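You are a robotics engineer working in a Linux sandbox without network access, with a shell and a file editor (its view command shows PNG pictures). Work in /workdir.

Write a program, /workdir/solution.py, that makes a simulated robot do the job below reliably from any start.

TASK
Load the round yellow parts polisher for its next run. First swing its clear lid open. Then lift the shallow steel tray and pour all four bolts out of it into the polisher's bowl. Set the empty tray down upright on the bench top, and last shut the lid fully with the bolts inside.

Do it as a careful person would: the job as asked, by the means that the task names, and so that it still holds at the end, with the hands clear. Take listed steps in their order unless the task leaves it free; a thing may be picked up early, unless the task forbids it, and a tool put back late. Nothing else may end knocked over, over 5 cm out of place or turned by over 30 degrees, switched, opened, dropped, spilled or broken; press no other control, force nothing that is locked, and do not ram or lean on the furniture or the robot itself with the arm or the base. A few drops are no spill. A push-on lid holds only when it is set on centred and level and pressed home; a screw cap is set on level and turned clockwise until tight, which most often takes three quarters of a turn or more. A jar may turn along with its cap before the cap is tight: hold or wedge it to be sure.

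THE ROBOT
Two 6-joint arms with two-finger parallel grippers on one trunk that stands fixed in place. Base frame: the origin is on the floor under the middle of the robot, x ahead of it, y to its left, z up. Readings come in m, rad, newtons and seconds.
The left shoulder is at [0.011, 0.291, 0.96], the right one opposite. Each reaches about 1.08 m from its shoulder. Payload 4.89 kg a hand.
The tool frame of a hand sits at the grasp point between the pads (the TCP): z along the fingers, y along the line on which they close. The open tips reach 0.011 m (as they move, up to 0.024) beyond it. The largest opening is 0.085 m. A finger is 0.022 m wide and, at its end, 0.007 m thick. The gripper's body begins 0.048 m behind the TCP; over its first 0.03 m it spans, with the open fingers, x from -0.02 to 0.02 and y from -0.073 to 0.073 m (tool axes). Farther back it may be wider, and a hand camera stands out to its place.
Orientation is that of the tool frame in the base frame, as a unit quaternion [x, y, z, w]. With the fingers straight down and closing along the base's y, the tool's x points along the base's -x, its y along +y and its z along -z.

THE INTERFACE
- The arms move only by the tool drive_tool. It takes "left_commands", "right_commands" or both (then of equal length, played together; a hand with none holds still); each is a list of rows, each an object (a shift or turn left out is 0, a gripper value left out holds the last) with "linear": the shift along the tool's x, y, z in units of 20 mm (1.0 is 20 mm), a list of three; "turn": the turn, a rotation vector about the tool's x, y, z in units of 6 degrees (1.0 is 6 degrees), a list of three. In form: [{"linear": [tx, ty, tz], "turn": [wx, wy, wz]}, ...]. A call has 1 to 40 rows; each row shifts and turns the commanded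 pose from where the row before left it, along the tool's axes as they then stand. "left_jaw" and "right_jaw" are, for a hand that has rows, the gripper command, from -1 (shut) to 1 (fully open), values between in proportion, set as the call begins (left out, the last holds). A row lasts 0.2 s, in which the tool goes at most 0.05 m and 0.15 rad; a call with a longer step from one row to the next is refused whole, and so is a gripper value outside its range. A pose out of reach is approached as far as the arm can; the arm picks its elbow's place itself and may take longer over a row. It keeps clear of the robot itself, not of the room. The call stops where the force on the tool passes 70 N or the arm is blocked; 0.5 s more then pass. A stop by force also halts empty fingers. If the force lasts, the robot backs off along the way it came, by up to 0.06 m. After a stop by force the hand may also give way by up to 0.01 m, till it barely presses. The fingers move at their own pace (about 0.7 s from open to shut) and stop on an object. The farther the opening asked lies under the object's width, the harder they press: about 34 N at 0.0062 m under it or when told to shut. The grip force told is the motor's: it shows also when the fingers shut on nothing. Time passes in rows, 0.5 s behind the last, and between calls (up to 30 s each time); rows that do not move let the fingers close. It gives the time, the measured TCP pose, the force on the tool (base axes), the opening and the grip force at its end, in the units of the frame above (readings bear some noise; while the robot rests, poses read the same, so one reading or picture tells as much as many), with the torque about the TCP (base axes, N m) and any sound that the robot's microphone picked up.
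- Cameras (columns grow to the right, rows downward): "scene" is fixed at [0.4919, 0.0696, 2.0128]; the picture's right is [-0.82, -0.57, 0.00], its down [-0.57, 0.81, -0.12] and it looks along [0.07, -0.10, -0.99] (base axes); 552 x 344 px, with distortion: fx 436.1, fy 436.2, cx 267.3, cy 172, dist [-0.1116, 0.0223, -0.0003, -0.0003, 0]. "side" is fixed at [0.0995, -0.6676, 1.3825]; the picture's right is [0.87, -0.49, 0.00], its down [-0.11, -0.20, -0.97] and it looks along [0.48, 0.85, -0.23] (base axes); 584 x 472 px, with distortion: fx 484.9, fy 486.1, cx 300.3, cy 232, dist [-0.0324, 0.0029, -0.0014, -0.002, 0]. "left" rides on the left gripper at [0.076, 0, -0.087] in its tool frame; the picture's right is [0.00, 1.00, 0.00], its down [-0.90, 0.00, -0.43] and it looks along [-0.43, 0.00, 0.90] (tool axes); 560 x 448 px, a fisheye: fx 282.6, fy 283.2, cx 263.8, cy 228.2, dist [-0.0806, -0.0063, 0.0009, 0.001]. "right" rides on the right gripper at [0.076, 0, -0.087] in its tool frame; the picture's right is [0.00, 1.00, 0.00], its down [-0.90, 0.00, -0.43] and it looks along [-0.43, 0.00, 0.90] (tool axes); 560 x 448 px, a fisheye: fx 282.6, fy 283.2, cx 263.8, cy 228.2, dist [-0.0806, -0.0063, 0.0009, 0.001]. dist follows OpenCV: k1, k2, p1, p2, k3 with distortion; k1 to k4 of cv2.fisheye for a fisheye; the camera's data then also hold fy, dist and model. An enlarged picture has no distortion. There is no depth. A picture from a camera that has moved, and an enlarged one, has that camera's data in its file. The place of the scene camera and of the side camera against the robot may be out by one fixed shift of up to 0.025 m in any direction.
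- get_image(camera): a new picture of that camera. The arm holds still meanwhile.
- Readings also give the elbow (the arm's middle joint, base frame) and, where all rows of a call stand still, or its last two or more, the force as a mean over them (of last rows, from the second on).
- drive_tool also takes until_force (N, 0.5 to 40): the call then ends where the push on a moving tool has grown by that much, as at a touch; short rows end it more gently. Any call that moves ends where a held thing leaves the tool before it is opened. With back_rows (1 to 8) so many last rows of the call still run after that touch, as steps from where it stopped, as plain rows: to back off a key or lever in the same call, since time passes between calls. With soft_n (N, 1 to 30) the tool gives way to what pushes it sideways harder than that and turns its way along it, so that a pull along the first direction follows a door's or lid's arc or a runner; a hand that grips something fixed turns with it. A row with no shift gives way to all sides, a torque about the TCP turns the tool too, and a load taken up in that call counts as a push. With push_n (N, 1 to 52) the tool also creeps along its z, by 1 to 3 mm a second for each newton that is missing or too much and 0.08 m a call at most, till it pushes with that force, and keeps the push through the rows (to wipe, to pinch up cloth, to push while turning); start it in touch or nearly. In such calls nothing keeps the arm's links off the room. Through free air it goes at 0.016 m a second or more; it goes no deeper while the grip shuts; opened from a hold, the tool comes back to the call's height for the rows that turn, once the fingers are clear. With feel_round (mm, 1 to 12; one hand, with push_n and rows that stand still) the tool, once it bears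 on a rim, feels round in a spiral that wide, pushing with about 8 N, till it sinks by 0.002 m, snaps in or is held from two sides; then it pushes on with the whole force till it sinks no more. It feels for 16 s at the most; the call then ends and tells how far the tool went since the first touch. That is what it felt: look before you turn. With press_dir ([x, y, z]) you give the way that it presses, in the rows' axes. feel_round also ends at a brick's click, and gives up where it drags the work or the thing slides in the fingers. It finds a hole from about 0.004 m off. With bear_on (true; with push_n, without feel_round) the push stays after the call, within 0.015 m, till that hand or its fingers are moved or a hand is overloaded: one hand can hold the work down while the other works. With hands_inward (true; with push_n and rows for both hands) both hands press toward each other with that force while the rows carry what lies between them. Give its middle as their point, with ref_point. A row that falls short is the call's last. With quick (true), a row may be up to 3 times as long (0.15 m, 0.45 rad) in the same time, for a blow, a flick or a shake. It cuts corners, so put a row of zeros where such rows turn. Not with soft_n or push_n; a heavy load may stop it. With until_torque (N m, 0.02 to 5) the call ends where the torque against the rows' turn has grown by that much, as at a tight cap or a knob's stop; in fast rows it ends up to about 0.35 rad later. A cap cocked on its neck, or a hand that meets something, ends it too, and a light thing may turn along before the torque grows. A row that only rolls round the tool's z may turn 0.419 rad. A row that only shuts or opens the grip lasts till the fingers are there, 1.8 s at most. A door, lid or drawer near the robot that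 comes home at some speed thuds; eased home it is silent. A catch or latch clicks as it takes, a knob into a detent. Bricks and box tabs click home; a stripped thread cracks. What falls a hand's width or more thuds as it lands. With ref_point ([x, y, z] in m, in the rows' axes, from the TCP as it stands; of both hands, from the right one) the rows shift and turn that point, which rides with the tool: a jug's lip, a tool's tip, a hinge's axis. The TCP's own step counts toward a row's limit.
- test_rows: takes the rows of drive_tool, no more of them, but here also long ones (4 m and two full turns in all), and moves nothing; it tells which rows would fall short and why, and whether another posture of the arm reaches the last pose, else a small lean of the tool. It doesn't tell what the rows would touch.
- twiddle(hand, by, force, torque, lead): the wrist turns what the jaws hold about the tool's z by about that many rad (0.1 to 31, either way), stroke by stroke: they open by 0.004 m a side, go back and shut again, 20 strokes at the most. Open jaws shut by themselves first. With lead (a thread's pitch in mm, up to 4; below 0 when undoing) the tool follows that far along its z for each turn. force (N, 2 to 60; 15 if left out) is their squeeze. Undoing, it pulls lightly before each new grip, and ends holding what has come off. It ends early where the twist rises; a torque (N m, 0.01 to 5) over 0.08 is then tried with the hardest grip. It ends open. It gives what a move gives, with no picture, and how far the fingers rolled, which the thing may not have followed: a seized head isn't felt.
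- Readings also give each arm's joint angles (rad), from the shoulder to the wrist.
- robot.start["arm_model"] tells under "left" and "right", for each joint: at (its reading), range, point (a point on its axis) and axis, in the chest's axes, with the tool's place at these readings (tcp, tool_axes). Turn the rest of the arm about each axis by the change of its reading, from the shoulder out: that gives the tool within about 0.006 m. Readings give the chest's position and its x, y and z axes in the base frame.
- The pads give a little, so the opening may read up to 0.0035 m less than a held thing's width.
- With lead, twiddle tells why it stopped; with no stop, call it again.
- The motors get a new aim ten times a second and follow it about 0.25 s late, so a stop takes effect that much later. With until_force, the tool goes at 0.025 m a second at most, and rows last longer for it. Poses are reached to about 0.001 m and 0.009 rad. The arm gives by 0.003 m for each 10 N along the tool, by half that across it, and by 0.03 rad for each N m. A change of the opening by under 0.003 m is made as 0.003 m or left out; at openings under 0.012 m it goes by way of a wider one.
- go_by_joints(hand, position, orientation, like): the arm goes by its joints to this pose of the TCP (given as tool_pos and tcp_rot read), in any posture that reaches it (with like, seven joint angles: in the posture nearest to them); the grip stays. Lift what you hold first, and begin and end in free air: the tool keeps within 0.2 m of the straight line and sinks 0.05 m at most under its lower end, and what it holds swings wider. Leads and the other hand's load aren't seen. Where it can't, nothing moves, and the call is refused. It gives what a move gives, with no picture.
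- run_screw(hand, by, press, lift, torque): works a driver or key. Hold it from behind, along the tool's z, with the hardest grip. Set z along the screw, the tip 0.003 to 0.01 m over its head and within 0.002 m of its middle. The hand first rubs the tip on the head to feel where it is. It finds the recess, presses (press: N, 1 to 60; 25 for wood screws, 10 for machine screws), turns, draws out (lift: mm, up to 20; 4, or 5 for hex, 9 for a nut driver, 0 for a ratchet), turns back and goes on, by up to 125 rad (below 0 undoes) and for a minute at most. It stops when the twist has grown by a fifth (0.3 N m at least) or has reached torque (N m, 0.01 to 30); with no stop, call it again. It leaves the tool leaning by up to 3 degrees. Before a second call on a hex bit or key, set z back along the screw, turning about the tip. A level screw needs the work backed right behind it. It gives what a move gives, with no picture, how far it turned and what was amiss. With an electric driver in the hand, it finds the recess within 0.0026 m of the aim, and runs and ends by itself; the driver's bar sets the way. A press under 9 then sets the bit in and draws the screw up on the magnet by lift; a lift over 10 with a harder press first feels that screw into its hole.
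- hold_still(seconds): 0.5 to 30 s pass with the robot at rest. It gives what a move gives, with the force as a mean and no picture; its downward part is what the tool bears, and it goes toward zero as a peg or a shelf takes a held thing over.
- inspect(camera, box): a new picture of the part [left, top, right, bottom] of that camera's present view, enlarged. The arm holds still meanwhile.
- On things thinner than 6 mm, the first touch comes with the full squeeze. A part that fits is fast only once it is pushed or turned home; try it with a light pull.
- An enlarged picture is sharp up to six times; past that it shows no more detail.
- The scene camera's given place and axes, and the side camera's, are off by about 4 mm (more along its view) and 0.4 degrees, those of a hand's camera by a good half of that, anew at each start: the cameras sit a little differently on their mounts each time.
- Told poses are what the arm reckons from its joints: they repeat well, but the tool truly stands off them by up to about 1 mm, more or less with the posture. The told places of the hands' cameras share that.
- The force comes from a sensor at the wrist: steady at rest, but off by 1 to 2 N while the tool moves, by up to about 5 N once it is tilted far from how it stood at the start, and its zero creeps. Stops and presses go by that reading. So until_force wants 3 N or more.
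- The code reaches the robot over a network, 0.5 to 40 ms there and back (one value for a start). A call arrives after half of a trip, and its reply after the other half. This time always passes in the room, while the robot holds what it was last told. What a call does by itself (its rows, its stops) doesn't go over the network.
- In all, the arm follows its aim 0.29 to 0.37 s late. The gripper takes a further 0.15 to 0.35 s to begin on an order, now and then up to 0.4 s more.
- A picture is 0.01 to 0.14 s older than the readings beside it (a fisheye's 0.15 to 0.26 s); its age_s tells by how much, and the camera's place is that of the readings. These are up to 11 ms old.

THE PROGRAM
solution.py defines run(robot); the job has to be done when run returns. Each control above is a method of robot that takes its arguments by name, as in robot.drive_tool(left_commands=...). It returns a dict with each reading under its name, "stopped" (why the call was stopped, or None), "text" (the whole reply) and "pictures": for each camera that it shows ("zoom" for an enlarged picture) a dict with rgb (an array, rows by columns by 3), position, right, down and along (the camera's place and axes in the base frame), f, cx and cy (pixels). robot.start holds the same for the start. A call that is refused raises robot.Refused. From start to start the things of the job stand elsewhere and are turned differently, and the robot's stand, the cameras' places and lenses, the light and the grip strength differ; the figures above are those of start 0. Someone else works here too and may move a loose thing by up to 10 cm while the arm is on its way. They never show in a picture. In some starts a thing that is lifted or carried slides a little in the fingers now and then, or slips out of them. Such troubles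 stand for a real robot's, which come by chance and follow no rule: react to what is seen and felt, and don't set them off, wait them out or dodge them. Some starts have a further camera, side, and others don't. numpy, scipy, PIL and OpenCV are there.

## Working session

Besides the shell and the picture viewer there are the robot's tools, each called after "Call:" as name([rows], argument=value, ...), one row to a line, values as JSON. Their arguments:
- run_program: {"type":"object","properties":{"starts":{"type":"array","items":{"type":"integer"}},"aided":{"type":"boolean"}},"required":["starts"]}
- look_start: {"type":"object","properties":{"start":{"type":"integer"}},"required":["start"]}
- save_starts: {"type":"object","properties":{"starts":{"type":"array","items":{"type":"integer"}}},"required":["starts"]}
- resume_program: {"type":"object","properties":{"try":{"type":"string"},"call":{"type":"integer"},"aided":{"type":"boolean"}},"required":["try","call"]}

Start 0 reads:
clock: 0.0
left_tool_pos: [0.3497, 0.1666, 1.4222]
left_tcp_rot: [0.002, 1.0, 0.001, 0.0]
left_force: [0.0, 0.0, 0.0]
left_moment: [0.0, 0.0, 0.0]
left_opening: 0.0853
left_grasp_force: 0.0
left_joint angles: [0.363, -0.033, 0.0, 0.81, 0.777, 1.571, 0.36]
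left_elbow: [0.0449, 0.418, 1.385]
right_tool_pos: [0.3546, -0.157, 1.3736]
right_tcp_rot: [0.001, 1.0, -0.001, 0.001]
right_force: [0.0, 0.0, 0.0]
right_moment: [0.0, 0.0, 0.0]
right_opening: 0.0853
right_grasp_force: 0.1
right_joint angles: [0.384, -0.103, 0.0, 1.038, 0.935, 1.573, 0.384]
right_elbow: [0.0169, -0.4301, 1.383]
chest position: [-0.0, -0.0, 0.96]
chest axes: [[1.0, 0.0, 0.0], [0.0, 1.0, 0.0], [0.0, 0.0, 1.0]]
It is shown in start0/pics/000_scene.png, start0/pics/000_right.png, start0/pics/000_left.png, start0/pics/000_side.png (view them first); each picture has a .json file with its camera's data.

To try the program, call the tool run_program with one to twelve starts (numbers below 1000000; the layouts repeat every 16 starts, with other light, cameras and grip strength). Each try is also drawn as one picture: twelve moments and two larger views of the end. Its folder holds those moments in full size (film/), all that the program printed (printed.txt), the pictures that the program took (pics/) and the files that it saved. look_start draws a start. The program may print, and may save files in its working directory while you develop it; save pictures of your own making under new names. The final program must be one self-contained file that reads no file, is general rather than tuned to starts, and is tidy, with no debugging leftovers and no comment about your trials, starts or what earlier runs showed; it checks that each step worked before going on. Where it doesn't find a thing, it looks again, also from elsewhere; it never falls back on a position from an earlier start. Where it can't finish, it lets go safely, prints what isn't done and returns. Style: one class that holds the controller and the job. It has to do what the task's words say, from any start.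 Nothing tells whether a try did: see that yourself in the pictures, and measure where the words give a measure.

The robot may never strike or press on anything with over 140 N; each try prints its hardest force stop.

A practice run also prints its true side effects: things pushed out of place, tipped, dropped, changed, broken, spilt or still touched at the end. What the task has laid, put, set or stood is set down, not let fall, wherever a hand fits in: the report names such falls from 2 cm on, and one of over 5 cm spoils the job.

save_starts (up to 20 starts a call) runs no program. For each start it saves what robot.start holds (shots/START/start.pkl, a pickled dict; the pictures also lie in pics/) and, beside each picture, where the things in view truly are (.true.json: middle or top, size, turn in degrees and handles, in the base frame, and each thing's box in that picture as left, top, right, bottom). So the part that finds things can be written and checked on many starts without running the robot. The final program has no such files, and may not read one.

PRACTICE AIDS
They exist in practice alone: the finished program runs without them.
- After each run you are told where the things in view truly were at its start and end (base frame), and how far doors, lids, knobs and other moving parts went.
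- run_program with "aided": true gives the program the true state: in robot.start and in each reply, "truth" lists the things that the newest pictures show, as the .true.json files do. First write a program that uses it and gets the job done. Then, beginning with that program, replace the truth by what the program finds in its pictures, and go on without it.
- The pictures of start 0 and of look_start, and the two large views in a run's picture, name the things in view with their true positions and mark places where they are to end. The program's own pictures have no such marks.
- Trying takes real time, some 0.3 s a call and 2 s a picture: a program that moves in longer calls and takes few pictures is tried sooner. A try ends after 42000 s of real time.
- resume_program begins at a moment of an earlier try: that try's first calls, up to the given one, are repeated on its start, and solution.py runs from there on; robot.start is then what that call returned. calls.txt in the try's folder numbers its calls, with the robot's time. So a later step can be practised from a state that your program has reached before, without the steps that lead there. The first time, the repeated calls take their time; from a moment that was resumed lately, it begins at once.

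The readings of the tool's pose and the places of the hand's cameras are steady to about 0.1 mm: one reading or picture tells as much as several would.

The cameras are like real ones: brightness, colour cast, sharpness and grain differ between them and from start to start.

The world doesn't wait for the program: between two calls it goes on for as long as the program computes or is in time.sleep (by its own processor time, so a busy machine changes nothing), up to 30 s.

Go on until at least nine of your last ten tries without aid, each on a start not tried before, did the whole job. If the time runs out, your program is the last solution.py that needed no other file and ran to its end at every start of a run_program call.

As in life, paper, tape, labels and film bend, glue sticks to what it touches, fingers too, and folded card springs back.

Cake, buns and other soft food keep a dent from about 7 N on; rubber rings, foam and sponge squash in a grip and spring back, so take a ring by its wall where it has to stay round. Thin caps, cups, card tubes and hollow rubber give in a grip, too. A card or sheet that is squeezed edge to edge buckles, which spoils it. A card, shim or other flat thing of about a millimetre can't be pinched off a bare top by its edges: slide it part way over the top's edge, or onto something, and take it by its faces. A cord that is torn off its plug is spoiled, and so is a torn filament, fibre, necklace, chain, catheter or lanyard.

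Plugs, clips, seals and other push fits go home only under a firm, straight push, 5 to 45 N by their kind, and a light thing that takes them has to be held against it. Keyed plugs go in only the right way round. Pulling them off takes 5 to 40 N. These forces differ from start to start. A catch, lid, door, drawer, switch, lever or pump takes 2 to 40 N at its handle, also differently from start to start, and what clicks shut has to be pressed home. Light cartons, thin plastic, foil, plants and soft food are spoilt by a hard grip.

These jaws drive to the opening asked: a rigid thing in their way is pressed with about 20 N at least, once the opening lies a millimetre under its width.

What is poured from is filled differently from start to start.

```bash
cd /workdir && ls -laR . | head -60 && for f in start0/pics/*.json; do echo $f; cat $f; echo; done; nproc; free -g; python3 -V
```

```text
.:
total 16
drwxr-xr-x  4 agent agent 4096 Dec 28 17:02 .
drwxr-xr-x 22 root  root  4096 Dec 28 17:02 ..
drwxr-xr-x  2 agent agent 4096 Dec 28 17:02 pics
drwxr-xr-x  3 agent agent 4096 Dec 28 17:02 start0

./pics:
total 8
drwxr-xr-x 2 agent agent 4096 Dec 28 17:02 .
drwxr-xr-x 4 agent agent 4096 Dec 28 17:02 ..

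./start0:
total 12
drwxr-xr-x 3 agent agent 4096 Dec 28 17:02 .
drwxr-xr-x 4 agent agent 4096 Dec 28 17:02 ..
drwxr-xr-x 2 agent agent 4096 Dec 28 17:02 pics

./start0/pics:
total 1504
drwxr-xr-x 2 agent agent   4096 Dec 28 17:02 .
drwxr-xr-x 3 agent agent   4096 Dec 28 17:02 ..
-rw-r--r-- 1 agent agent    272 Jan  1  1970 000_left.json
-rw-r--r-- 1 agent agent 366603 Jan  1  1970 000_left.png
-rw-r--r-- 1 agent agent    274 Jan  1  1970 000_right.json
-rw-r--r-- 1 agent agent 426985 Jan  1  1970 000_right.png
-rw-r--r-- 1 agent agent    279 Jan  1  1970 000_scene.json
-rw-r--r-- 1 agent agent 320973 Jan  1  1970 000_scene.png
-rw-r--r-- 1 agent agent    277 Jan  1  1970 000_side.json
-rw-r--r-- 1 agent agent 392277 Jan  1  1970 000_side.png
start0/pics/000_left.json
{"position": [0.2744, 0.1669, 1.5099], "right": [0.0022, 1.0, -0.001], "down": [0.9031, -0.0016, 0.4295], "along": [0.4294, -0.0019, -0.9031], "f": 282.6, "cx": 263.8, "cy": 228.2, "fy": 283.2, "dist": [-0.0806, -0.0063, 0.0009, 0.001], "model": "fisheye", "age_s": 0.204}
start0/pics/000_right.json
{"position": [0.2788, -0.1569, 1.4616], "right": [-0.0006, 1.0, -0.0028], "down": [0.9024, 0.0017, 0.4309], "along": [0.4309, -0.0023, -0.9024], "f": 282.6, "cx": 263.8, "cy": 228.2, "fy": 283.2, "dist": [-0.0806, -0.0063, 0.0009, 0.001], "model": "fisheye", "age_s": 0.202}
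start0/pics/000_scene.json
{"position": [0.4919, 0.0696, 2.0128], "right": [-0.8191, -0.5737, 0.0], "down": [-0.5693, 0.8129, -0.1231], "along": [0.0706, -0.1008, -0.9924], "f": 436.1, "cx": 267.3, "cy": 172.0, "fy": 436.2, "dist": [-0.1116, 0.0223, -0.0003, -0.0003, 0], "model": "radial", "age_s": 0.132}
start0/pics/000_side.json
{"position": [0.0995, -0.6676, 1.3825], "right": [0.8718, -0.4899, 0.0], "down": [-0.1113, -0.1981, -0.9738], "along": [0.4771, 0.8489, -0.2272], "f": 484.9, "cx": 300.3, "cy": 232.0, "fy": 486.1, "dist": [-0.0324, 0.0029, -0.0014, -0.002, 0], "model": "radial", "age_s": 0.12}
2
               total        used        free      shared  buff/cache   available
Mem:               3           0           3           0           0           3
Swap:              0           0           0
Python 3.13.15
```

View /workdir/start0/pics/000_scene.png

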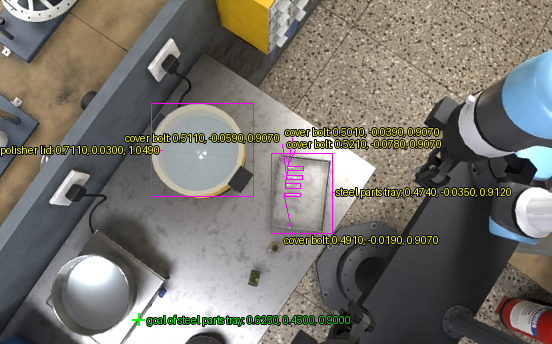

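View /workdir/start0/pics/000_side.png

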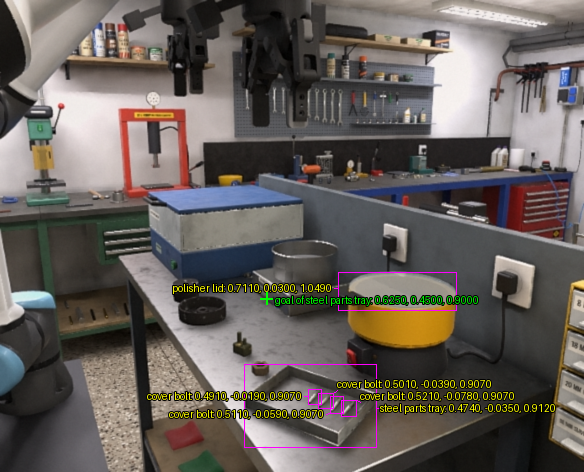

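View /workdir/start0/pics/000_left.png

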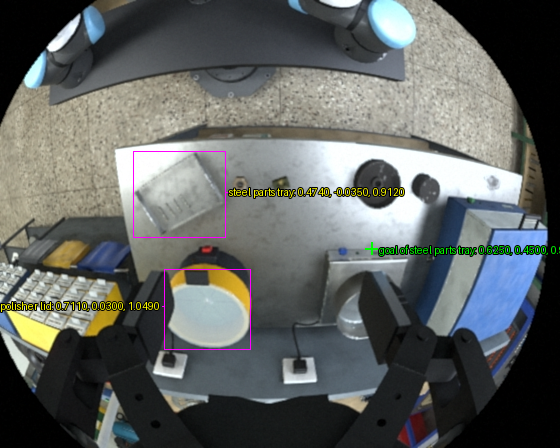

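View /workdir/start0/pics/000_right.png

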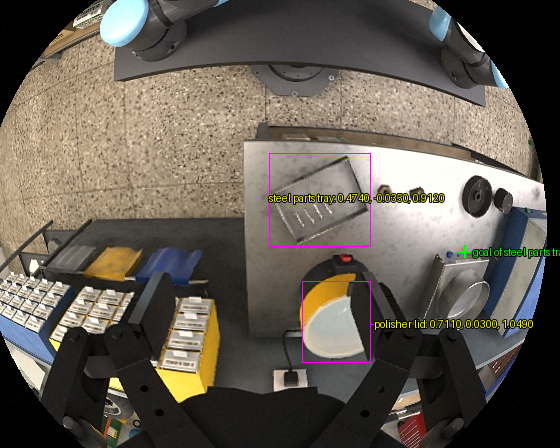

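Call:
save_starts(starts=[0,1,2,3,4,5,6,7,8,9,10,11,12,13,14,15])

```text
shots/0: start.pkl, pics/000_scene.true.json, pics/000_right.true.json, pics/000_left.true.json, pics/000_side.true.json
shots/1: start.pkl, pics/000_scene.true.json, pics/000_right.true.json, pics/000_left.true.json, pics/000_side.true.json
shots/2: start.pkl, pics/000_scene.true.json, pics/000_right.true.json, pics/000_left.true.json, pics/000_side.true.json
shots/3: start.pkl, pics/000_scene.true.json, pics/000_right.true.json, pics/000_left.true.json, pics/000_side.true.json
shots/4: start.pkl, pics/000_scene.true.json, pics/000_right.true.json, pics/000_left.true.json, pics/000_side.true.json
shots/5: start.pkl, pics/000_scene.true.json, pics/000_right.true.json, pics/000_left.true.json, pics/000_side.true.json
shots/6: start.pkl, pics/000_scene.true.json, pics/000_right.true.json, pics/000_left.true.json, pics/000_side.true.json
shots/7: start.pkl, pics/000_scene.true.json, pics/000_right.true.json, pics/000_left.true.json, pics/000_side.true.json
shots/8: start.pkl, pics/000_scene.true.json, pics/000_right.true.json, pics/000_left.true.json, pics/000_side.true.json
shots/9: start.pkl, pics/000_scene.true.json, pics/000_right.true.json, pics/000_left.true.json, pics/000_side.true.json
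shots/10: start.pkl, pics/000_scene.true.json, pics/000_right.true.json, pics/000_left.true.json, pics/000_side.true.json
shots/11: start.pkl, pics/000_scene.true.json, pics/000_right.true.json, pics/000_left.true.json, pics/000_side.true.json
shots/12: start.pkl, pics/000_scene.true.json, pics/000_right.true.json, pics/000_left.true.json, pics/000_side.true.json
shots/13: start.pkl, pics/000_scene.true.json, pics/000_right.true.json, pics/000_left.true.json, pics/000_side.true.json
shots/14: start.pkl, pics/000_scene.true.json, pics/000_right.true.json, pics/000_left.true.json, pics/000_side.true.json
shots/15: start.pkl, pics/000_scene.true.json, pics/000_right.true.json, pics/000_left.true.json, pics/000_side.true.json
```

```bash
cd /workdir && ls shots/0 shots/0/pics; cat shots/0/pics/000_scene.true.json; echo; cat shots/0/pics/000_left.true.json; echo; python3 -c "
import pickle
d=pickle.load(open('shots/0/start.pkl','rb'))
for k,v in d.items():
    if k=='pictures':
        for c,p in v.items(): print(c,{a:(b.shape if hasattr(b,'shape') else b) for a,b in p.items()})
    else: print(k,':',v)
"; pip list 2>/dev/null
```

```text
shots/0:
pics
start.pkl

shots/0/pics:
000_left.json
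000_left.png
000_left.true.json
000_right.json
000_right.png
000_right.true.json
000_scene.json
000_scene.png
000_scene.true.json
000_side.json
000_side.png
000_side.true.json
{"time_s": 0.0, "things": [{"name": "polisher lid", "centre": [0.711, 0.03, 1.049], "handles": [[0.598, 0.03, 1.05]], "moves": "turns", "axis": [0.0, 1.0, 0.0], "pivot": [0.83, 0.03, 1.052], "now": -0.0, "shut_open": [0.0, 95.0], "box": [151, 103, 253, 196]}, {"name": "steel parts tray", "centre": [0.474, -0.035, 0.912], "size": [0.18, 0.13, 0.025], "yaw": 117.0, "tilt": 0, "foot_top_z": [0.9, 0.925], "box": [271, 153, 332, 233]}, {"name": "cover bolt", "centre": [0.521, -0.078, 0.907], "size": [0.039, 0.01, 0.009], "yaw": -153.0, "tilt": 0, "foot_top_z": [0.903, 0.912], "box": [287, 166, 303, 170]}, {"name": "cover bolt", "centre": [0.511, -0.059, 0.907], "size": [0.039, 0.01, 0.009], "yaw": -147.0, "tilt": 0, "foot_top_z": [0.903, 0.912], "box": [286, 175, 302, 179]}, {"name": "cover bolt", "centre": [0.501, -0.039, 0.907], "size": [0.039, 0.01, 0.009], "yaw": -153.0, "tilt": 0, "foot_top_z": [0.903, 0.912], "box": [285, 183, 300, 188]}, {"name": "cover bolt", "centre": [0.491, -0.019, 0.907], "size": [0.039, 0.01, 0.009], "yaw": -147.0, "tilt": 0, "foot_top_z": [0.903, 0.912], "box": [284, 193, 300, 196]}, {"name": "wash bench top", "top": [0.625, 0.45, 0.9], "size": [1.24, 0.49], "yaw": -90.0}]}
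{"time_s": 0.0, "things": [{"name": "polisher lid", "centre": [0.711, 0.03, 1.049], "handles": [[0.598, 0.03, 1.05]], "moves": "turns", "axis": [0.0, 1.0, 0.0], "pivot": [0.83, 0.03, 1.052], "now": -0.0, "shut_open": [0.0, 95.0], "box": [164, 269, 250, 349]}, {"name": "steel parts tray", "centre": [0.474, -0.035, 0.912], "size": [0.18, 0.13, 0.025], "yaw": 117.0, "tilt": 0, "foot_top_z": [0.9, 0.925], "box": [133, 151, 225, 237]}, {"name": "cover bolt", "centre": [0.521, -0.078, 0.907], "size": [0.039, 0.01, 0.009], "yaw": -153.0, "tilt": 0, "foot_top_z": [0.903, 0.912]}, {"name": "cover bolt", "centre": [0.511, -0.059, 0.907], "size": [0.039, 0.01, 0.009], "yaw": -147.0, "tilt": 0, "foot_top_z": [0.903, 0.912]}, {"name": "cover bolt", "centre": [0.501, -0.039, 0.907], "size": [0.039, 0.01, 0.009], "yaw": -153.0, "tilt": 0, "foot_top_z": [0.903, 0.912]}, {"name": "cover bolt", "centre": [0.491, -0.019, 0.907], "size": [0.039, 0.01, 0.009], "yaw": -147.0, "tilt": 0, "foot_top_z": [0.903, 0.912]}, {"name": "wash bench top", "top": [0.625, 0.45, 0.9], "size": [1.24, 0.49], "yaw": -90.0}]}
stopped : None
text : clock: 0.0
left_tool_pos: [0.3497, 0.1666, 1.4222]
left_tcp_rot: [0.002, 1.0, 0.001, 0.0]
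left_force: [0.0, 0.0, 0.0]
left_moment: [0.0, 0.0, 0.0]
left_opening: 0.0853
left_grasp_force: 0.0
left_joint angles: [0.363, -0.033, 0.0, 0.81, 0.777, 1.571, 0.36]
left_elbow: [0.0449, 0.418, 1.385]
right_tool_pos: [0.3546, -0.157, 1.3736]
right_tcp_rot: [0.001, 1.0, -0.001, 0.001]
right_force: [0.0, 0.0, 0.0]
right_moment: [0.0, 0.0, 0.0]
right_opening: 0.0853
right_grasp_force: 0.1
right_joint angles: [0.384, -0.103, 0.0, 1.038, 0.935, 1.573, 0.384]
right_elbow: [0.0169, -0.4301, 1.383]
chest position: [-0.0, -0.0, 0.96]
chest axes: [[1.0, 0.0, 0.0], [0.0, 1.0, 0.0], [0.0, 0.0, 1.0]]
clock : 0.0
left_tool_pos : [0.3497, 0.1666, 1.4222]
left_tcp_rot : [0.002, 1.0, 0.001, 0.0]
left_force : [0.0, 0.0, 0.0]
left_moment : [0.0, 0.0, 0.0]
left_opening : 0.0853
left_grasp_force : 0.0
left_joint angles : [0.363, -0.033, 0.0, 0.81, 0.777, 1.571, 0.36]
left_elbow : [0.0449, 0.418, 1.385]
right_tool_pos : [0.3546, -0.157, 1.3736]
right_tcp_rot : [0.001, 1.0, -0.001, 0.001]
right_force : [0.0, 0.0, 0.0]
right_moment : [0.0, 0.0, 0.0]
right_opening : 0.0853
right_grasp_force : 0.1
right_joint angles : [0.384, -0.103, 0.0, 1.038, 0.935, 1.573, 0.384]
right_elbow : [0.0169, -0.4301, 1.383]
chest position : [-0.0, -0.0, 0.96]
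chest axes : [[1.0, 0.0, 0.0], [0.0, 1.0, 0.0], [0.0, 0.0, 1.0]]
scene {'position': (3,), 'right': (3,), 'down': (3,), 'along': (3,), 'f': 436.1, 'cx': 267.3, 'cy': 172.0, 'fy': 436.2, 'dist': (5,), 'model': 'radial', 'age_s': 0.132, 'rgb': (344, 552, 3)}
right {'position': (3,), 'right': (3,), 'down': (3,), 'along': (3,), 'f': 282.6, 'cx': 263.8, 'cy': 228.2, 'fy': 283.2, 'dist': (4,), 'model': 'fisheye', 'age_s': 0.202, 'rgb': (448, 560, 3)}
left {'position': (3,), 'right': (3,), 'down': (3,), 'along': (3,), 'f': 282.6, 'cx': 263.8, 'cy': 228.2, 'fy': 283.2, 'dist': (4,), 'model': 'fisheye', 'age_s': 0.204, 'rgb': (448, 560, 3)}
side {'position': (3,), 'right': (3,), 'down': (3,), 'along': (3,), 'f': 484.9, 'cx': 300.3, 'cy': 232.0, 'fy': 486.1, 'dist': (5,), 'model': 'radial', 'age_s': 0.12, 'rgb': (472, 584, 3)}
arm_model : {'left': {'at': [0.36373, -0.03246, 0.0, 0.80913, 0.77615, 1.57149, 0.36006], 'range': [[-2.96706, 2.96706], [-1.65806, 1.95477], [0.0, 0.0], [0.03491, 2.86234], [-1.15192, 4.76475], [-2.96706, 2.96706], [-3.05433, 3.05433]], 'point': [[0.06, 0.42, 0.0], [0.0109, 0.291, 0.0], [0.0109, 0.291, 0.0], [0.0446, 0.4184, 0.4248], [0.3015, 0.3206, 0.7043], [0.2563, 0.2019, 0.7043], [0.3497, 0.1664, 0.6043]], 'axis': [[0.0, 0.0, -1.0], [0.3557, 0.9346, 0.0], [0.0, 0.0, 0.0], [0.3557, 0.9346, 0.0], [-0.3557, -0.9346, 0.0], [0.9346, -0.3557, -0.0006], [0.0003, -0.0009, 1.0]], 'slides': [False, False, False, False, False, False, False], 'tcp': [0.3497, 0.1666, 0.4622], 'tool_axes': [[-1.0, 0.0035, 0.0003], [0.0035, 1.0, 0.0009], [-0.0003, 0.0009, -1.0]]}, 'right': {'at': [0.38362, -0.10332, 0.0, 1.03847, 0.93585, 1.57219, 0.38467], 'range': [[-2.96706, 2.96706], [-1.65806, 1.95477], [0.0, 0.0], [0.03491, 2.86234], [-1.15192, 4.76475], [-2.96706, 2.96706], [-3.05433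, 3.05433]], 'point': [[0.06, -0.42, 0.0], [0.0083, -0.292, 0.0], [0.0083, -0.292, 0.0], [0.0167, -0.4299, 0.4227], [0.3092, -0.3118, 0.6555], [0.2617, -0.1941, 0.6555], [0.3545, -0.1567, 0.5555]], 'axis': [[0.0, 0.0, 1.0], [-0.3743, 0.9273, 0.0], [0.0, 0.0, 0.0], [-0.3743, 0.9273, 0.0], [0.3743, -0.9273, 0.0], [-0.9273, -0.3743, -0.0008], [0.0012, -0.001, -1.0]], 'slides': [False, False, False, False, False, False, False], 'tcp': [0.3547, -0.1569, 0.4135], 'tool_axes': [[-1.0, 0.0009, -0.0012], [0.0009, 1.0, -0.001], [0.0012, -0.001, -1.0]]}}
```

```bash
cd /workdir && python3 -c "
import pickle,json,glob
for s in range(16):
    d=pickle.load(open(f'shots/{s}/start.pkl','rb'))
    T={}
    for f in glob.glob(f'shots/{s}/pics/*.true.json'):
        for t in json.load(open(f))['things']:
            T.setdefault(t['name'],t)
    print(s, list(d['pictures']), d['left_tool_pos'], d['right_tool_pos'], d['chest position'], 'scene',d['pictures']['scene']['position'], d['pictures']['scene']['rgb'].shape, d['pictures']['left']['rgb'].shape,d['pictures']['left']['model'])
    for n,t in T.items():
        if n!='cover bolt': print('   ',{k:v for k,v in t.items() if k not in('box','moves','now','tilt')})
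"
python3 -c "
import cv2,scipy,numpy,PIL;print(cv2.__version__,scipy.__version__,numpy.__version__,PIL.__version__)
import matplotlib"
python3 -c "
from PIL import Image
for cam in ['scene','left','right','side']:
    W,H=480,360
    M=Image.new('RGB',(W*4,H*4))
    for s in range(16):
        try: im=Image.open(f'/workdir/shots/{s}/pics/000_{cam}.png').convert('RGB')
        except: continue
        im.thumbnail((W,H)); M.paste(im,((s%4)*W,(s//4)*H))
    M.save(f'/workdir/pics/m_{cam}.png')
"
```

```text
0 ['scene', 'right', 'left', 'side'] [0.3497, 0.1666, 1.4222] [0.3546, -0.157, 1.3736] [-0.0, -0.0, 0.96] scene [0.4919 0.0696 2.0128] (344, 552, 3) (448, 560, 3) fisheye
    {'name': 'polisher lid', 'centre': [0.711, 0.03, 1.049], 'handles': [[0.598, 0.03, 1.05]], 'axis': [0.0, 1.0, 0.0], 'pivot': [0.83, 0.03, 1.052], 'shut_open': [0.0, 95.0]}
    {'name': 'steel parts tray', 'centre': [0.474, -0.035, 0.912], 'size': [0.18, 0.13, 0.025], 'yaw': 117.0, 'foot_top_z': [0.9, 0.925]}
    {'name': 'wash bench top', 'top': [0.625, 0.45, 0.9], 'size': [1.24, 0.49], 'yaw': -90.0}
1 ['scene', 'right', 'left', 'side'] [0.3528, 0.1614, 1.3746] [0.3558, -0.1548, 1.3748] [-0.0001, 0.0001, 0.96] scene [ 0.4174 -0.1028  2.007 ] (344, 552, 3) (448, 560, 3) fisheye
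    {'name': 'polisher lid', 'centre': [0.761, 0.03, 1.049], 'handles': [[0.648, 0.03, 1.05]], 'axis': [0.0, 1.0, 0.0], 'pivot': [0.88, 0.03, 1.052], 'shut_open': [0.0, 95.0]}
    {'name': 'steel parts tray', 'centre': [0.496, 0.076, 0.912], 'size': [0.18, 0.13, 0.025], 'yaw': 169.0, 'foot_top_z': [0.9, 0.925]}
    {'name': 'polisher bowl', 'top': [0.77, 0.03, 0.984], 'size': [0.14, 0.14], 'yaw': -90.0}
    {'name': 'wash bench top', 'top': [0.675, 0.45, 0.9], 'size': [1.24, 0.49], 'yaw': -90.0}
2 ['scene', 'right', 'left', 'side'] [0.3536, 0.1578, 1.3961] [0.3655, -0.1297, 1.4203] [-0.0001, 0.0, 0.96] scene [0.3574 0.0509 1.9898] (344, 552, 3) (448, 560, 3) fisheye
    {'name': 'polisher lid', 'centre': [0.811, 0.08, 1.049], 'handles': [[0.698, 0.08, 1.05]], 'axis': [0.0, 1.0, 0.0], 'pivot': [0.93, 0.08, 1.052], 'shut_open': [0.0, 95.0]}
    {'name': 'steel parts tray', 'centre': [0.555, -0.077, 0.912], 'size': [0.18, 0.13, 0.025], 'yaw': 179.0, 'foot_top_z': [0.9, 0.925]}
    {'name': 'polisher bowl', 'top': [0.82, 0.08, 0.984], 'size': [0.14, 0.14], 'yaw': -90.0}
    {'name': 'wash bench top', 'top': [0.725, 0.5, 0.9], 'size': [1.24, 0.49], 'yaw': -90.0}
3 ['scene', 'right', 'left', 'side'] [0.3289, 0.2054, 1.3744] [0.3686, -0.1212, 1.3739] [0.0, -0.0, 0.9598] scene [0.4994 0.0859 2.0283] (344, 552, 3) (448, 560, 3) fisheye
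    {'name': 'polisher lid', 'centre': [0.761, 0.08, 1.049], 'handles': [[0.648, 0.08, 1.05]], 'axis': [0.0, 1.0, 0.0], 'pivot': [0.88, 0.08, 1.052], 'shut_open': [0.0, 95.0]}
    {'name': 'steel parts tray', 'centre': [0.479, -0.004, 0.912], 'size': [0.18, 0.13, 0.025], 'yaw': 147.0, 'foot_top_z': [0.9, 0.925]}
    {'name': 'polisher bowl', 'top': [0.77, 0.08, 0.984], 'size': [0.14, 0.14], 'yaw': -90.0}
    {'name': 'wash bench top', 'top': [0.675, 0.5, 0.9], 'size': [1.24, 0.49], 'yaw': -90.0}
4 ['scene', 'right', 'left', 'side'] [0.3663, 0.1277, 1.374] [0.3714, -0.1114, 1.3743] [0.0, 0.0, 0.9601] scene [ 0.4214 -0.0304  2.0231] (344, 552, 3) (448, 560, 3) fisheye
    {'name': 'polisher lid', 'centre': [0.711, 0.03, 1.049], 'handles': [[0.598, 0.03, 1.05]], 'axis': [0.0, 1.0, 0.0], 'pivot': [0.83, 0.03, 1.052], 'shut_open': [0.0, 95.0]}
    {'name': 'steel parts tray', 'centre': [0.447, -0.076, 0.912], 'size': [0.18, 0.13, 0.025], 'yaw': 155.0, 'foot_top_z': [0.9, 0.925]}
    {'name': 'polisher bowl', 'top': [0.72, 0.03, 0.984], 'size': [0.14, 0.14], 'yaw': -90.0}
    {'name': 'wash bench top', 'top': [0.625, 0.45, 0.9], 'size': [1.24, 0.49], 'yaw': -90.0}
5 ['scene', 'right', 'left', 'side'] [0.3597, 0.146, 1.374] [0.3354, -0.1947, 1.3743] [-0.0, -0.0, 0.9601] scene [0.5601 0.0845 2.0047] (344, 552, 3) (448, 560, 3) fisheye
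    {'name': 'polisher lid', 'centre': [0.711, -0.02, 1.049], 'handles': [[0.598, -0.02, 1.05]], 'axis': [0.0, 1.0, 0.0], 'pivot': [0.83, -0.02, 1.052], 'shut_open': [0.0, 95.0]}
    {'name': 'steel parts tray', 'centre': [0.477, 0.0, 0.912], 'size': [0.18, 0.13, 0.025], 'yaw': 24.0, 'foot_top_z': [0.9, 0.925]}
    {'name': 'polisher bowl', 'top': [0.72, -0.02, 0.984], 'size': [0.14, 0.14], 'yaw': -90.0}
    {'name': 'wash bench top', 'top': [0.625, 0.4, 0.9], 'size': [1.24, 0.49], 'yaw': -90.0}
6 ['scene', 'right', 'left', 'side'] [0.3694, 0.1197, 1.3747] [0.3451, -0.1782, 1.3747] [0.0, 0.0, 0.9599] scene [ 0.8512 -0.1541  1.9565] (344, 552, 3) (448, 560, 3) fisheye
    {'name': 'polisher lid', 'centre': [0.761, 0.03, 1.049], 'handles': [[0.648, 0.03, 1.05]], 'axis': [0.0, 1.0, 0.0], 'pivot': [0.88, 0.03, 1.052], 'shut_open': [0.0, 95.0]}
    {'name': 'steel parts tray', 'centre': [0.529, -0.103, 0.912], 'size': [0.18, 0.13, 0.025], 'yaw': -25.0, 'foot_top_z': [0.9, 0.925]}
    {'name': 'polisher bowl', 'top': [0.77, 0.03, 0.984], 'size': [0.14, 0.14], 'yaw': -90.0}
    {'name': 'wash bench top', 'top': [0.675, 0.45, 0.9], 'size': [1.24, 0.49], 'yaw': -90.0}
7 ['scene', 'right', 'left', 'side'] [0.3598, 0.1444, 1.4178] [0.3609, -0.1417, 1.3743] [-0.0002, -0.0001, 0.9599] scene [0.3806 0.1218 1.9743] (344, 552, 3) (448, 560, 3) fisheye
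    {'name': 'polisher lid', 'centre': [0.811, 0.08, 1.049], 'handles': [[0.698, 0.08, 1.05]], 'axis': [0.0, 1.0, 0.0], 'pivot': [0.93, 0.08, 1.052], 'shut_open': [0.0, 95.0]}
    {'name': 'steel parts tray', 'centre': [0.59, -0.067, 0.912], 'size': [0.18, 0.13, 0.025], 'yaw': -94.0, 'foot_top_z': [0.9, 0.925]}
    {'name': 'polisher bowl', 'top': [0.82, 0.08, 0.984], 'size': [0.14, 0.14], 'yaw': -90.0}
    {'name': 'wash bench top', 'top': [0.725, 0.5, 0.9], 'size': [1.24, 0.49], 'yaw': -90.0}
8 ['scene', 'right', 'left', 'side'] [0.3359, 0.1946, 1.3743] [0.3593, -0.146, 1.3742] [-0.0002, -0.0002, 0.9601] scene [0.4719 0.1787 2.007 ] (344, 552, 3) (448, 560, 3) fisheye
    {'name': 'polisher lid', 'centre': [0.711, 0.03, 1.049], 'handles': [[0.598, 0.03, 1.05]], 'axis': [0.0, 1.0, 0.0], 'pivot': [0.83, 0.03, 1.052], 'shut_open': [0.0, 95.0]}
    {'name': 'steel parts tray', 'centre': [0.449, -0.037, 0.912], 'size': [0.18, 0.13, 0.025], 'yaw': 129.0, 'foot_top_z': [0.9, 0.925]}
    {'name': 'polisher bowl', 'top': [0.72, 0.03, 0.984], 'size': [0.14, 0.14], 'yaw': -90.0}
    {'name': 'wash bench top', 'top': [0.625, 0.45, 0.9], 'size': [1.24, 0.49], 'yaw': -90.0}
9 ['scene', 'right', 'left', 'side'] [0.3556, 0.1538, 1.3746] [0.3441, -0.1811, 1.3736] [-0.0, -0.0, 0.9599] scene [0.456  0.0438 2.0199] (344, 552, 3) (448, 560, 3) fisheye
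    {'name': 'polisher lid', 'centre': [0.761, 0.03, 1.049], 'handles': [[0.648, 0.03, 1.05]], 'axis': [0.0, 1.0, 0.0], 'pivot': [0.88, 0.03, 1.052], 'shut_open': [0.0, 95.0]}
    {'name': 'steel parts tray', 'centre': [0.495, -0.114, 0.912], 'size': [0.18, 0.13, 0.025], 'yaw': 83.0, 'foot_top_z': [0.9, 0.925]}
    {'name': 'polisher bowl', 'top': [0.77, 0.03, 0.984], 'size': [0.14, 0.14], 'yaw': -90.0}
    {'name': 'wash bench top', 'top': [0.675, 0.45, 0.9], 'size': [1.24, 0.49], 'yaw': -90.0}
10 ['scene', 'right', 'left', 'side'] [0.3401, 0.1868, 1.374] [0.3664, -0.1266, 1.3743] [0.0002, 0.0, 0.96] scene [0.5351 0.0509 2.0242] (344, 552, 3) (448, 560, 3) fisheye
    {'name': 'polisher lid', 'centre': [0.811, 0.03, 1.049], 'handles': [[0.698, 0.03, 1.05]], 'axis': [0.0, 1.0, 0.0], 'pivot': [0.93, 0.03, 1.052], 'shut_open': [0.0, 95.0]}
    {'name': 'steel parts tray', 'centre': [0.536, -0.091, 0.912], 'size': [0.18, 0.13, 0.025], 'yaw': 151.0, 'foot_top_z': [0.9, 0.925]}
    {'name': 'polisher bowl', 'top': [0.82, 0.03, 0.984], 'size': [0.14, 0.14], 'yaw': -90.0}
    {'name': 'wash bench top', 'top': [0.725, 0.45, 0.9], 'size': [1.24, 0.49], 'yaw': -90.0}
11 ['scene', 'right', 'left', 'side'] [0.336, 0.1938, 1.3741] [0.3632, -0.1366, 1.3747] [-0.0001, 0.0001, 0.96] scene [0.3616 0.0143 1.9877] (344, 552, 3) (448, 560, 3) fisheye
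    {'name': 'polisher lid', 'centre': [0.761, 0.08, 1.049], 'handles': [[0.648, 0.08, 1.05]], 'axis': [0.0, 1.0, 0.0], 'pivot': [0.88, 0.08, 1.052], 'shut_open': [0.0, 95.0]}
    {'name': 'steel parts tray', 'centre': [0.536, 0.098, 0.912], 'size': [0.18, 0.13, 0.025], 'yaw': 175.0, 'foot_top_z': [0.9, 0.925]}
    {'name': 'polisher bowl', 'top': [0.77, 0.08, 0.984], 'size': [0.14, 0.14], 'yaw': -90.0}
    {'name': 'wash bench top', 'top': [0.675, 0.5, 0.9], 'size': [1.24, 0.49], 'yaw': -90.0}
12 ['scene', 'right', 'left', 'side'] [0.35, 0.1675, 1.407] [0.36, -0.1453, 1.3746] [0.0001, 0.0, 0.9599] scene [0.4802 0.0812 2.0218] (344, 552, 3) (448, 560, 3) fisheye
    {'name': 'polisher lid', 'centre': [0.761, 0.08, 1.049], 'handles': [[0.648, 0.08, 1.05]], 'axis': [0.0, 1.0, 0.0], 'pivot': [0.88, 0.08, 1.052], 'shut_open': [0.0, 95.0]}
    {'name': 'steel parts tray', 'centre': [0.506, -0.094, 0.912], 'size': [0.18, 0.13, 0.025], 'yaw': 9.0, 'foot_top_z': [0.9, 0.925]}
    {'name': 'polisher bowl', 'top': [0.77, 0.08, 0.984], 'size': [0.14, 0.14], 'yaw': -90.0}
    {'name': 'wash bench top', 'top': [0.675, 0.5, 0.9], 'size': [1.24, 0.49], 'yaw': -90.0}
13 ['scene', 'right', 'left', 'side'] [0.3693, 0.1186, 1.4027] [0.3628, -0.1378, 1.374] [0.0, 0.0001, 0.9601] scene [0.6113 0.2152 1.979 ] (344, 552, 3) (448, 560, 3) fisheye
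    {'name': 'polisher lid', 'centre': [0.761, 0.03, 1.049], 'handles': [[0.648, 0.03, 1.05]], 'axis': [0.0, 1.0, 0.0], 'pivot': [0.88, 0.03, 1.052], 'shut_open': [0.0, 95.0]}
    {'name': 'steel parts tray', 'centre': [0.518, -0.108, 0.912], 'size': [0.18, 0.13, 0.025], 'yaw': 23.0, 'foot_top_z': [0.9, 0.925]}
    {'name': 'polisher bowl', 'top': [0.77, 0.03, 0.984], 'size': [0.14, 0.14], 'yaw': -90.0}
    {'name': 'wash bench top', 'top': [0.675, 0.45, 0.9], 'size': [1.24, 0.49], 'yaw': -90.0}
14 ['scene', 'right', 'left', 'side'] [0.3534, 0.1586, 1.3744] [0.3593, -0.146, 1.3742] [-0.0001, 0.0001, 0.9599] scene [0.5081 0.194  1.995 ] (344, 552, 3) (448, 560, 3) fisheye
    {'name': 'polisher lid', 'centre': [0.711, 0.08, 1.049], 'handles': [[0.598, 0.08, 1.05]], 'axis': [0.0, 1.0, 0.0], 'pivot': [0.83, 0.08, 1.052], 'shut_open': [0.0, 95.0]}
    {'name': 'steel parts tray', 'centre': [0.489, -0.024, 0.912], 'size': [0.18, 0.13, 0.025], 'yaw': -159.0, 'foot_top_z': [0.9, 0.925]}
    {'name': 'polisher bowl', 'top': [0.72, 0.08, 0.984], 'size': [0.14, 0.14], 'yaw': -90.0}
    {'name': 'wash bench top', 'top': [0.625, 0.5, 0.9], 'size': [1.24, 0.49], 'yaw': -90.0}
15 ['scene', 'right', 'left', 'side'] [0.334, 0.1973, 1.4175] [0.3595, -0.148, 1.3741] [-0.0001, 0.0, 0.96] scene [0.4666 0.2045 2.0019] (344, 552, 3) (448, 560, 3) fisheye
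    {'name': 'polisher lid', 'centre': [0.711, 0.08, 1.049], 'handles': [[0.598, 0.08, 1.05]], 'axis': [0.0, 1.0, 0.0], 'pivot': [0.83, 0.08, 1.052], 'shut_open': [0.0, 95.0]}
    {'name': 'steel parts tray', 'centre': [0.46, -0.033, 0.912], 'size': [0.18, 0.13, 0.025], 'yaw': 152.0, 'foot_top_z': [0.9, 0.925]}
    {'name': 'polisher bowl', 'top': [0.72, 0.08, 0.984], 'size': [0.14, 0.14], 'yaw': -90.0}
    {'name': 'wash bench top', 'top': [0.625, 0.5, 0.9], 'size': [1.24, 0.49], 'yaw': -90.0}
4.12.0 1.16.1 2.3.5 12.3.0Traceback (most recent call last):
  File "<string>", line 3, in <module>
    import matplotlib
ModuleNotFoundError: No module named 'matplotlib'
```

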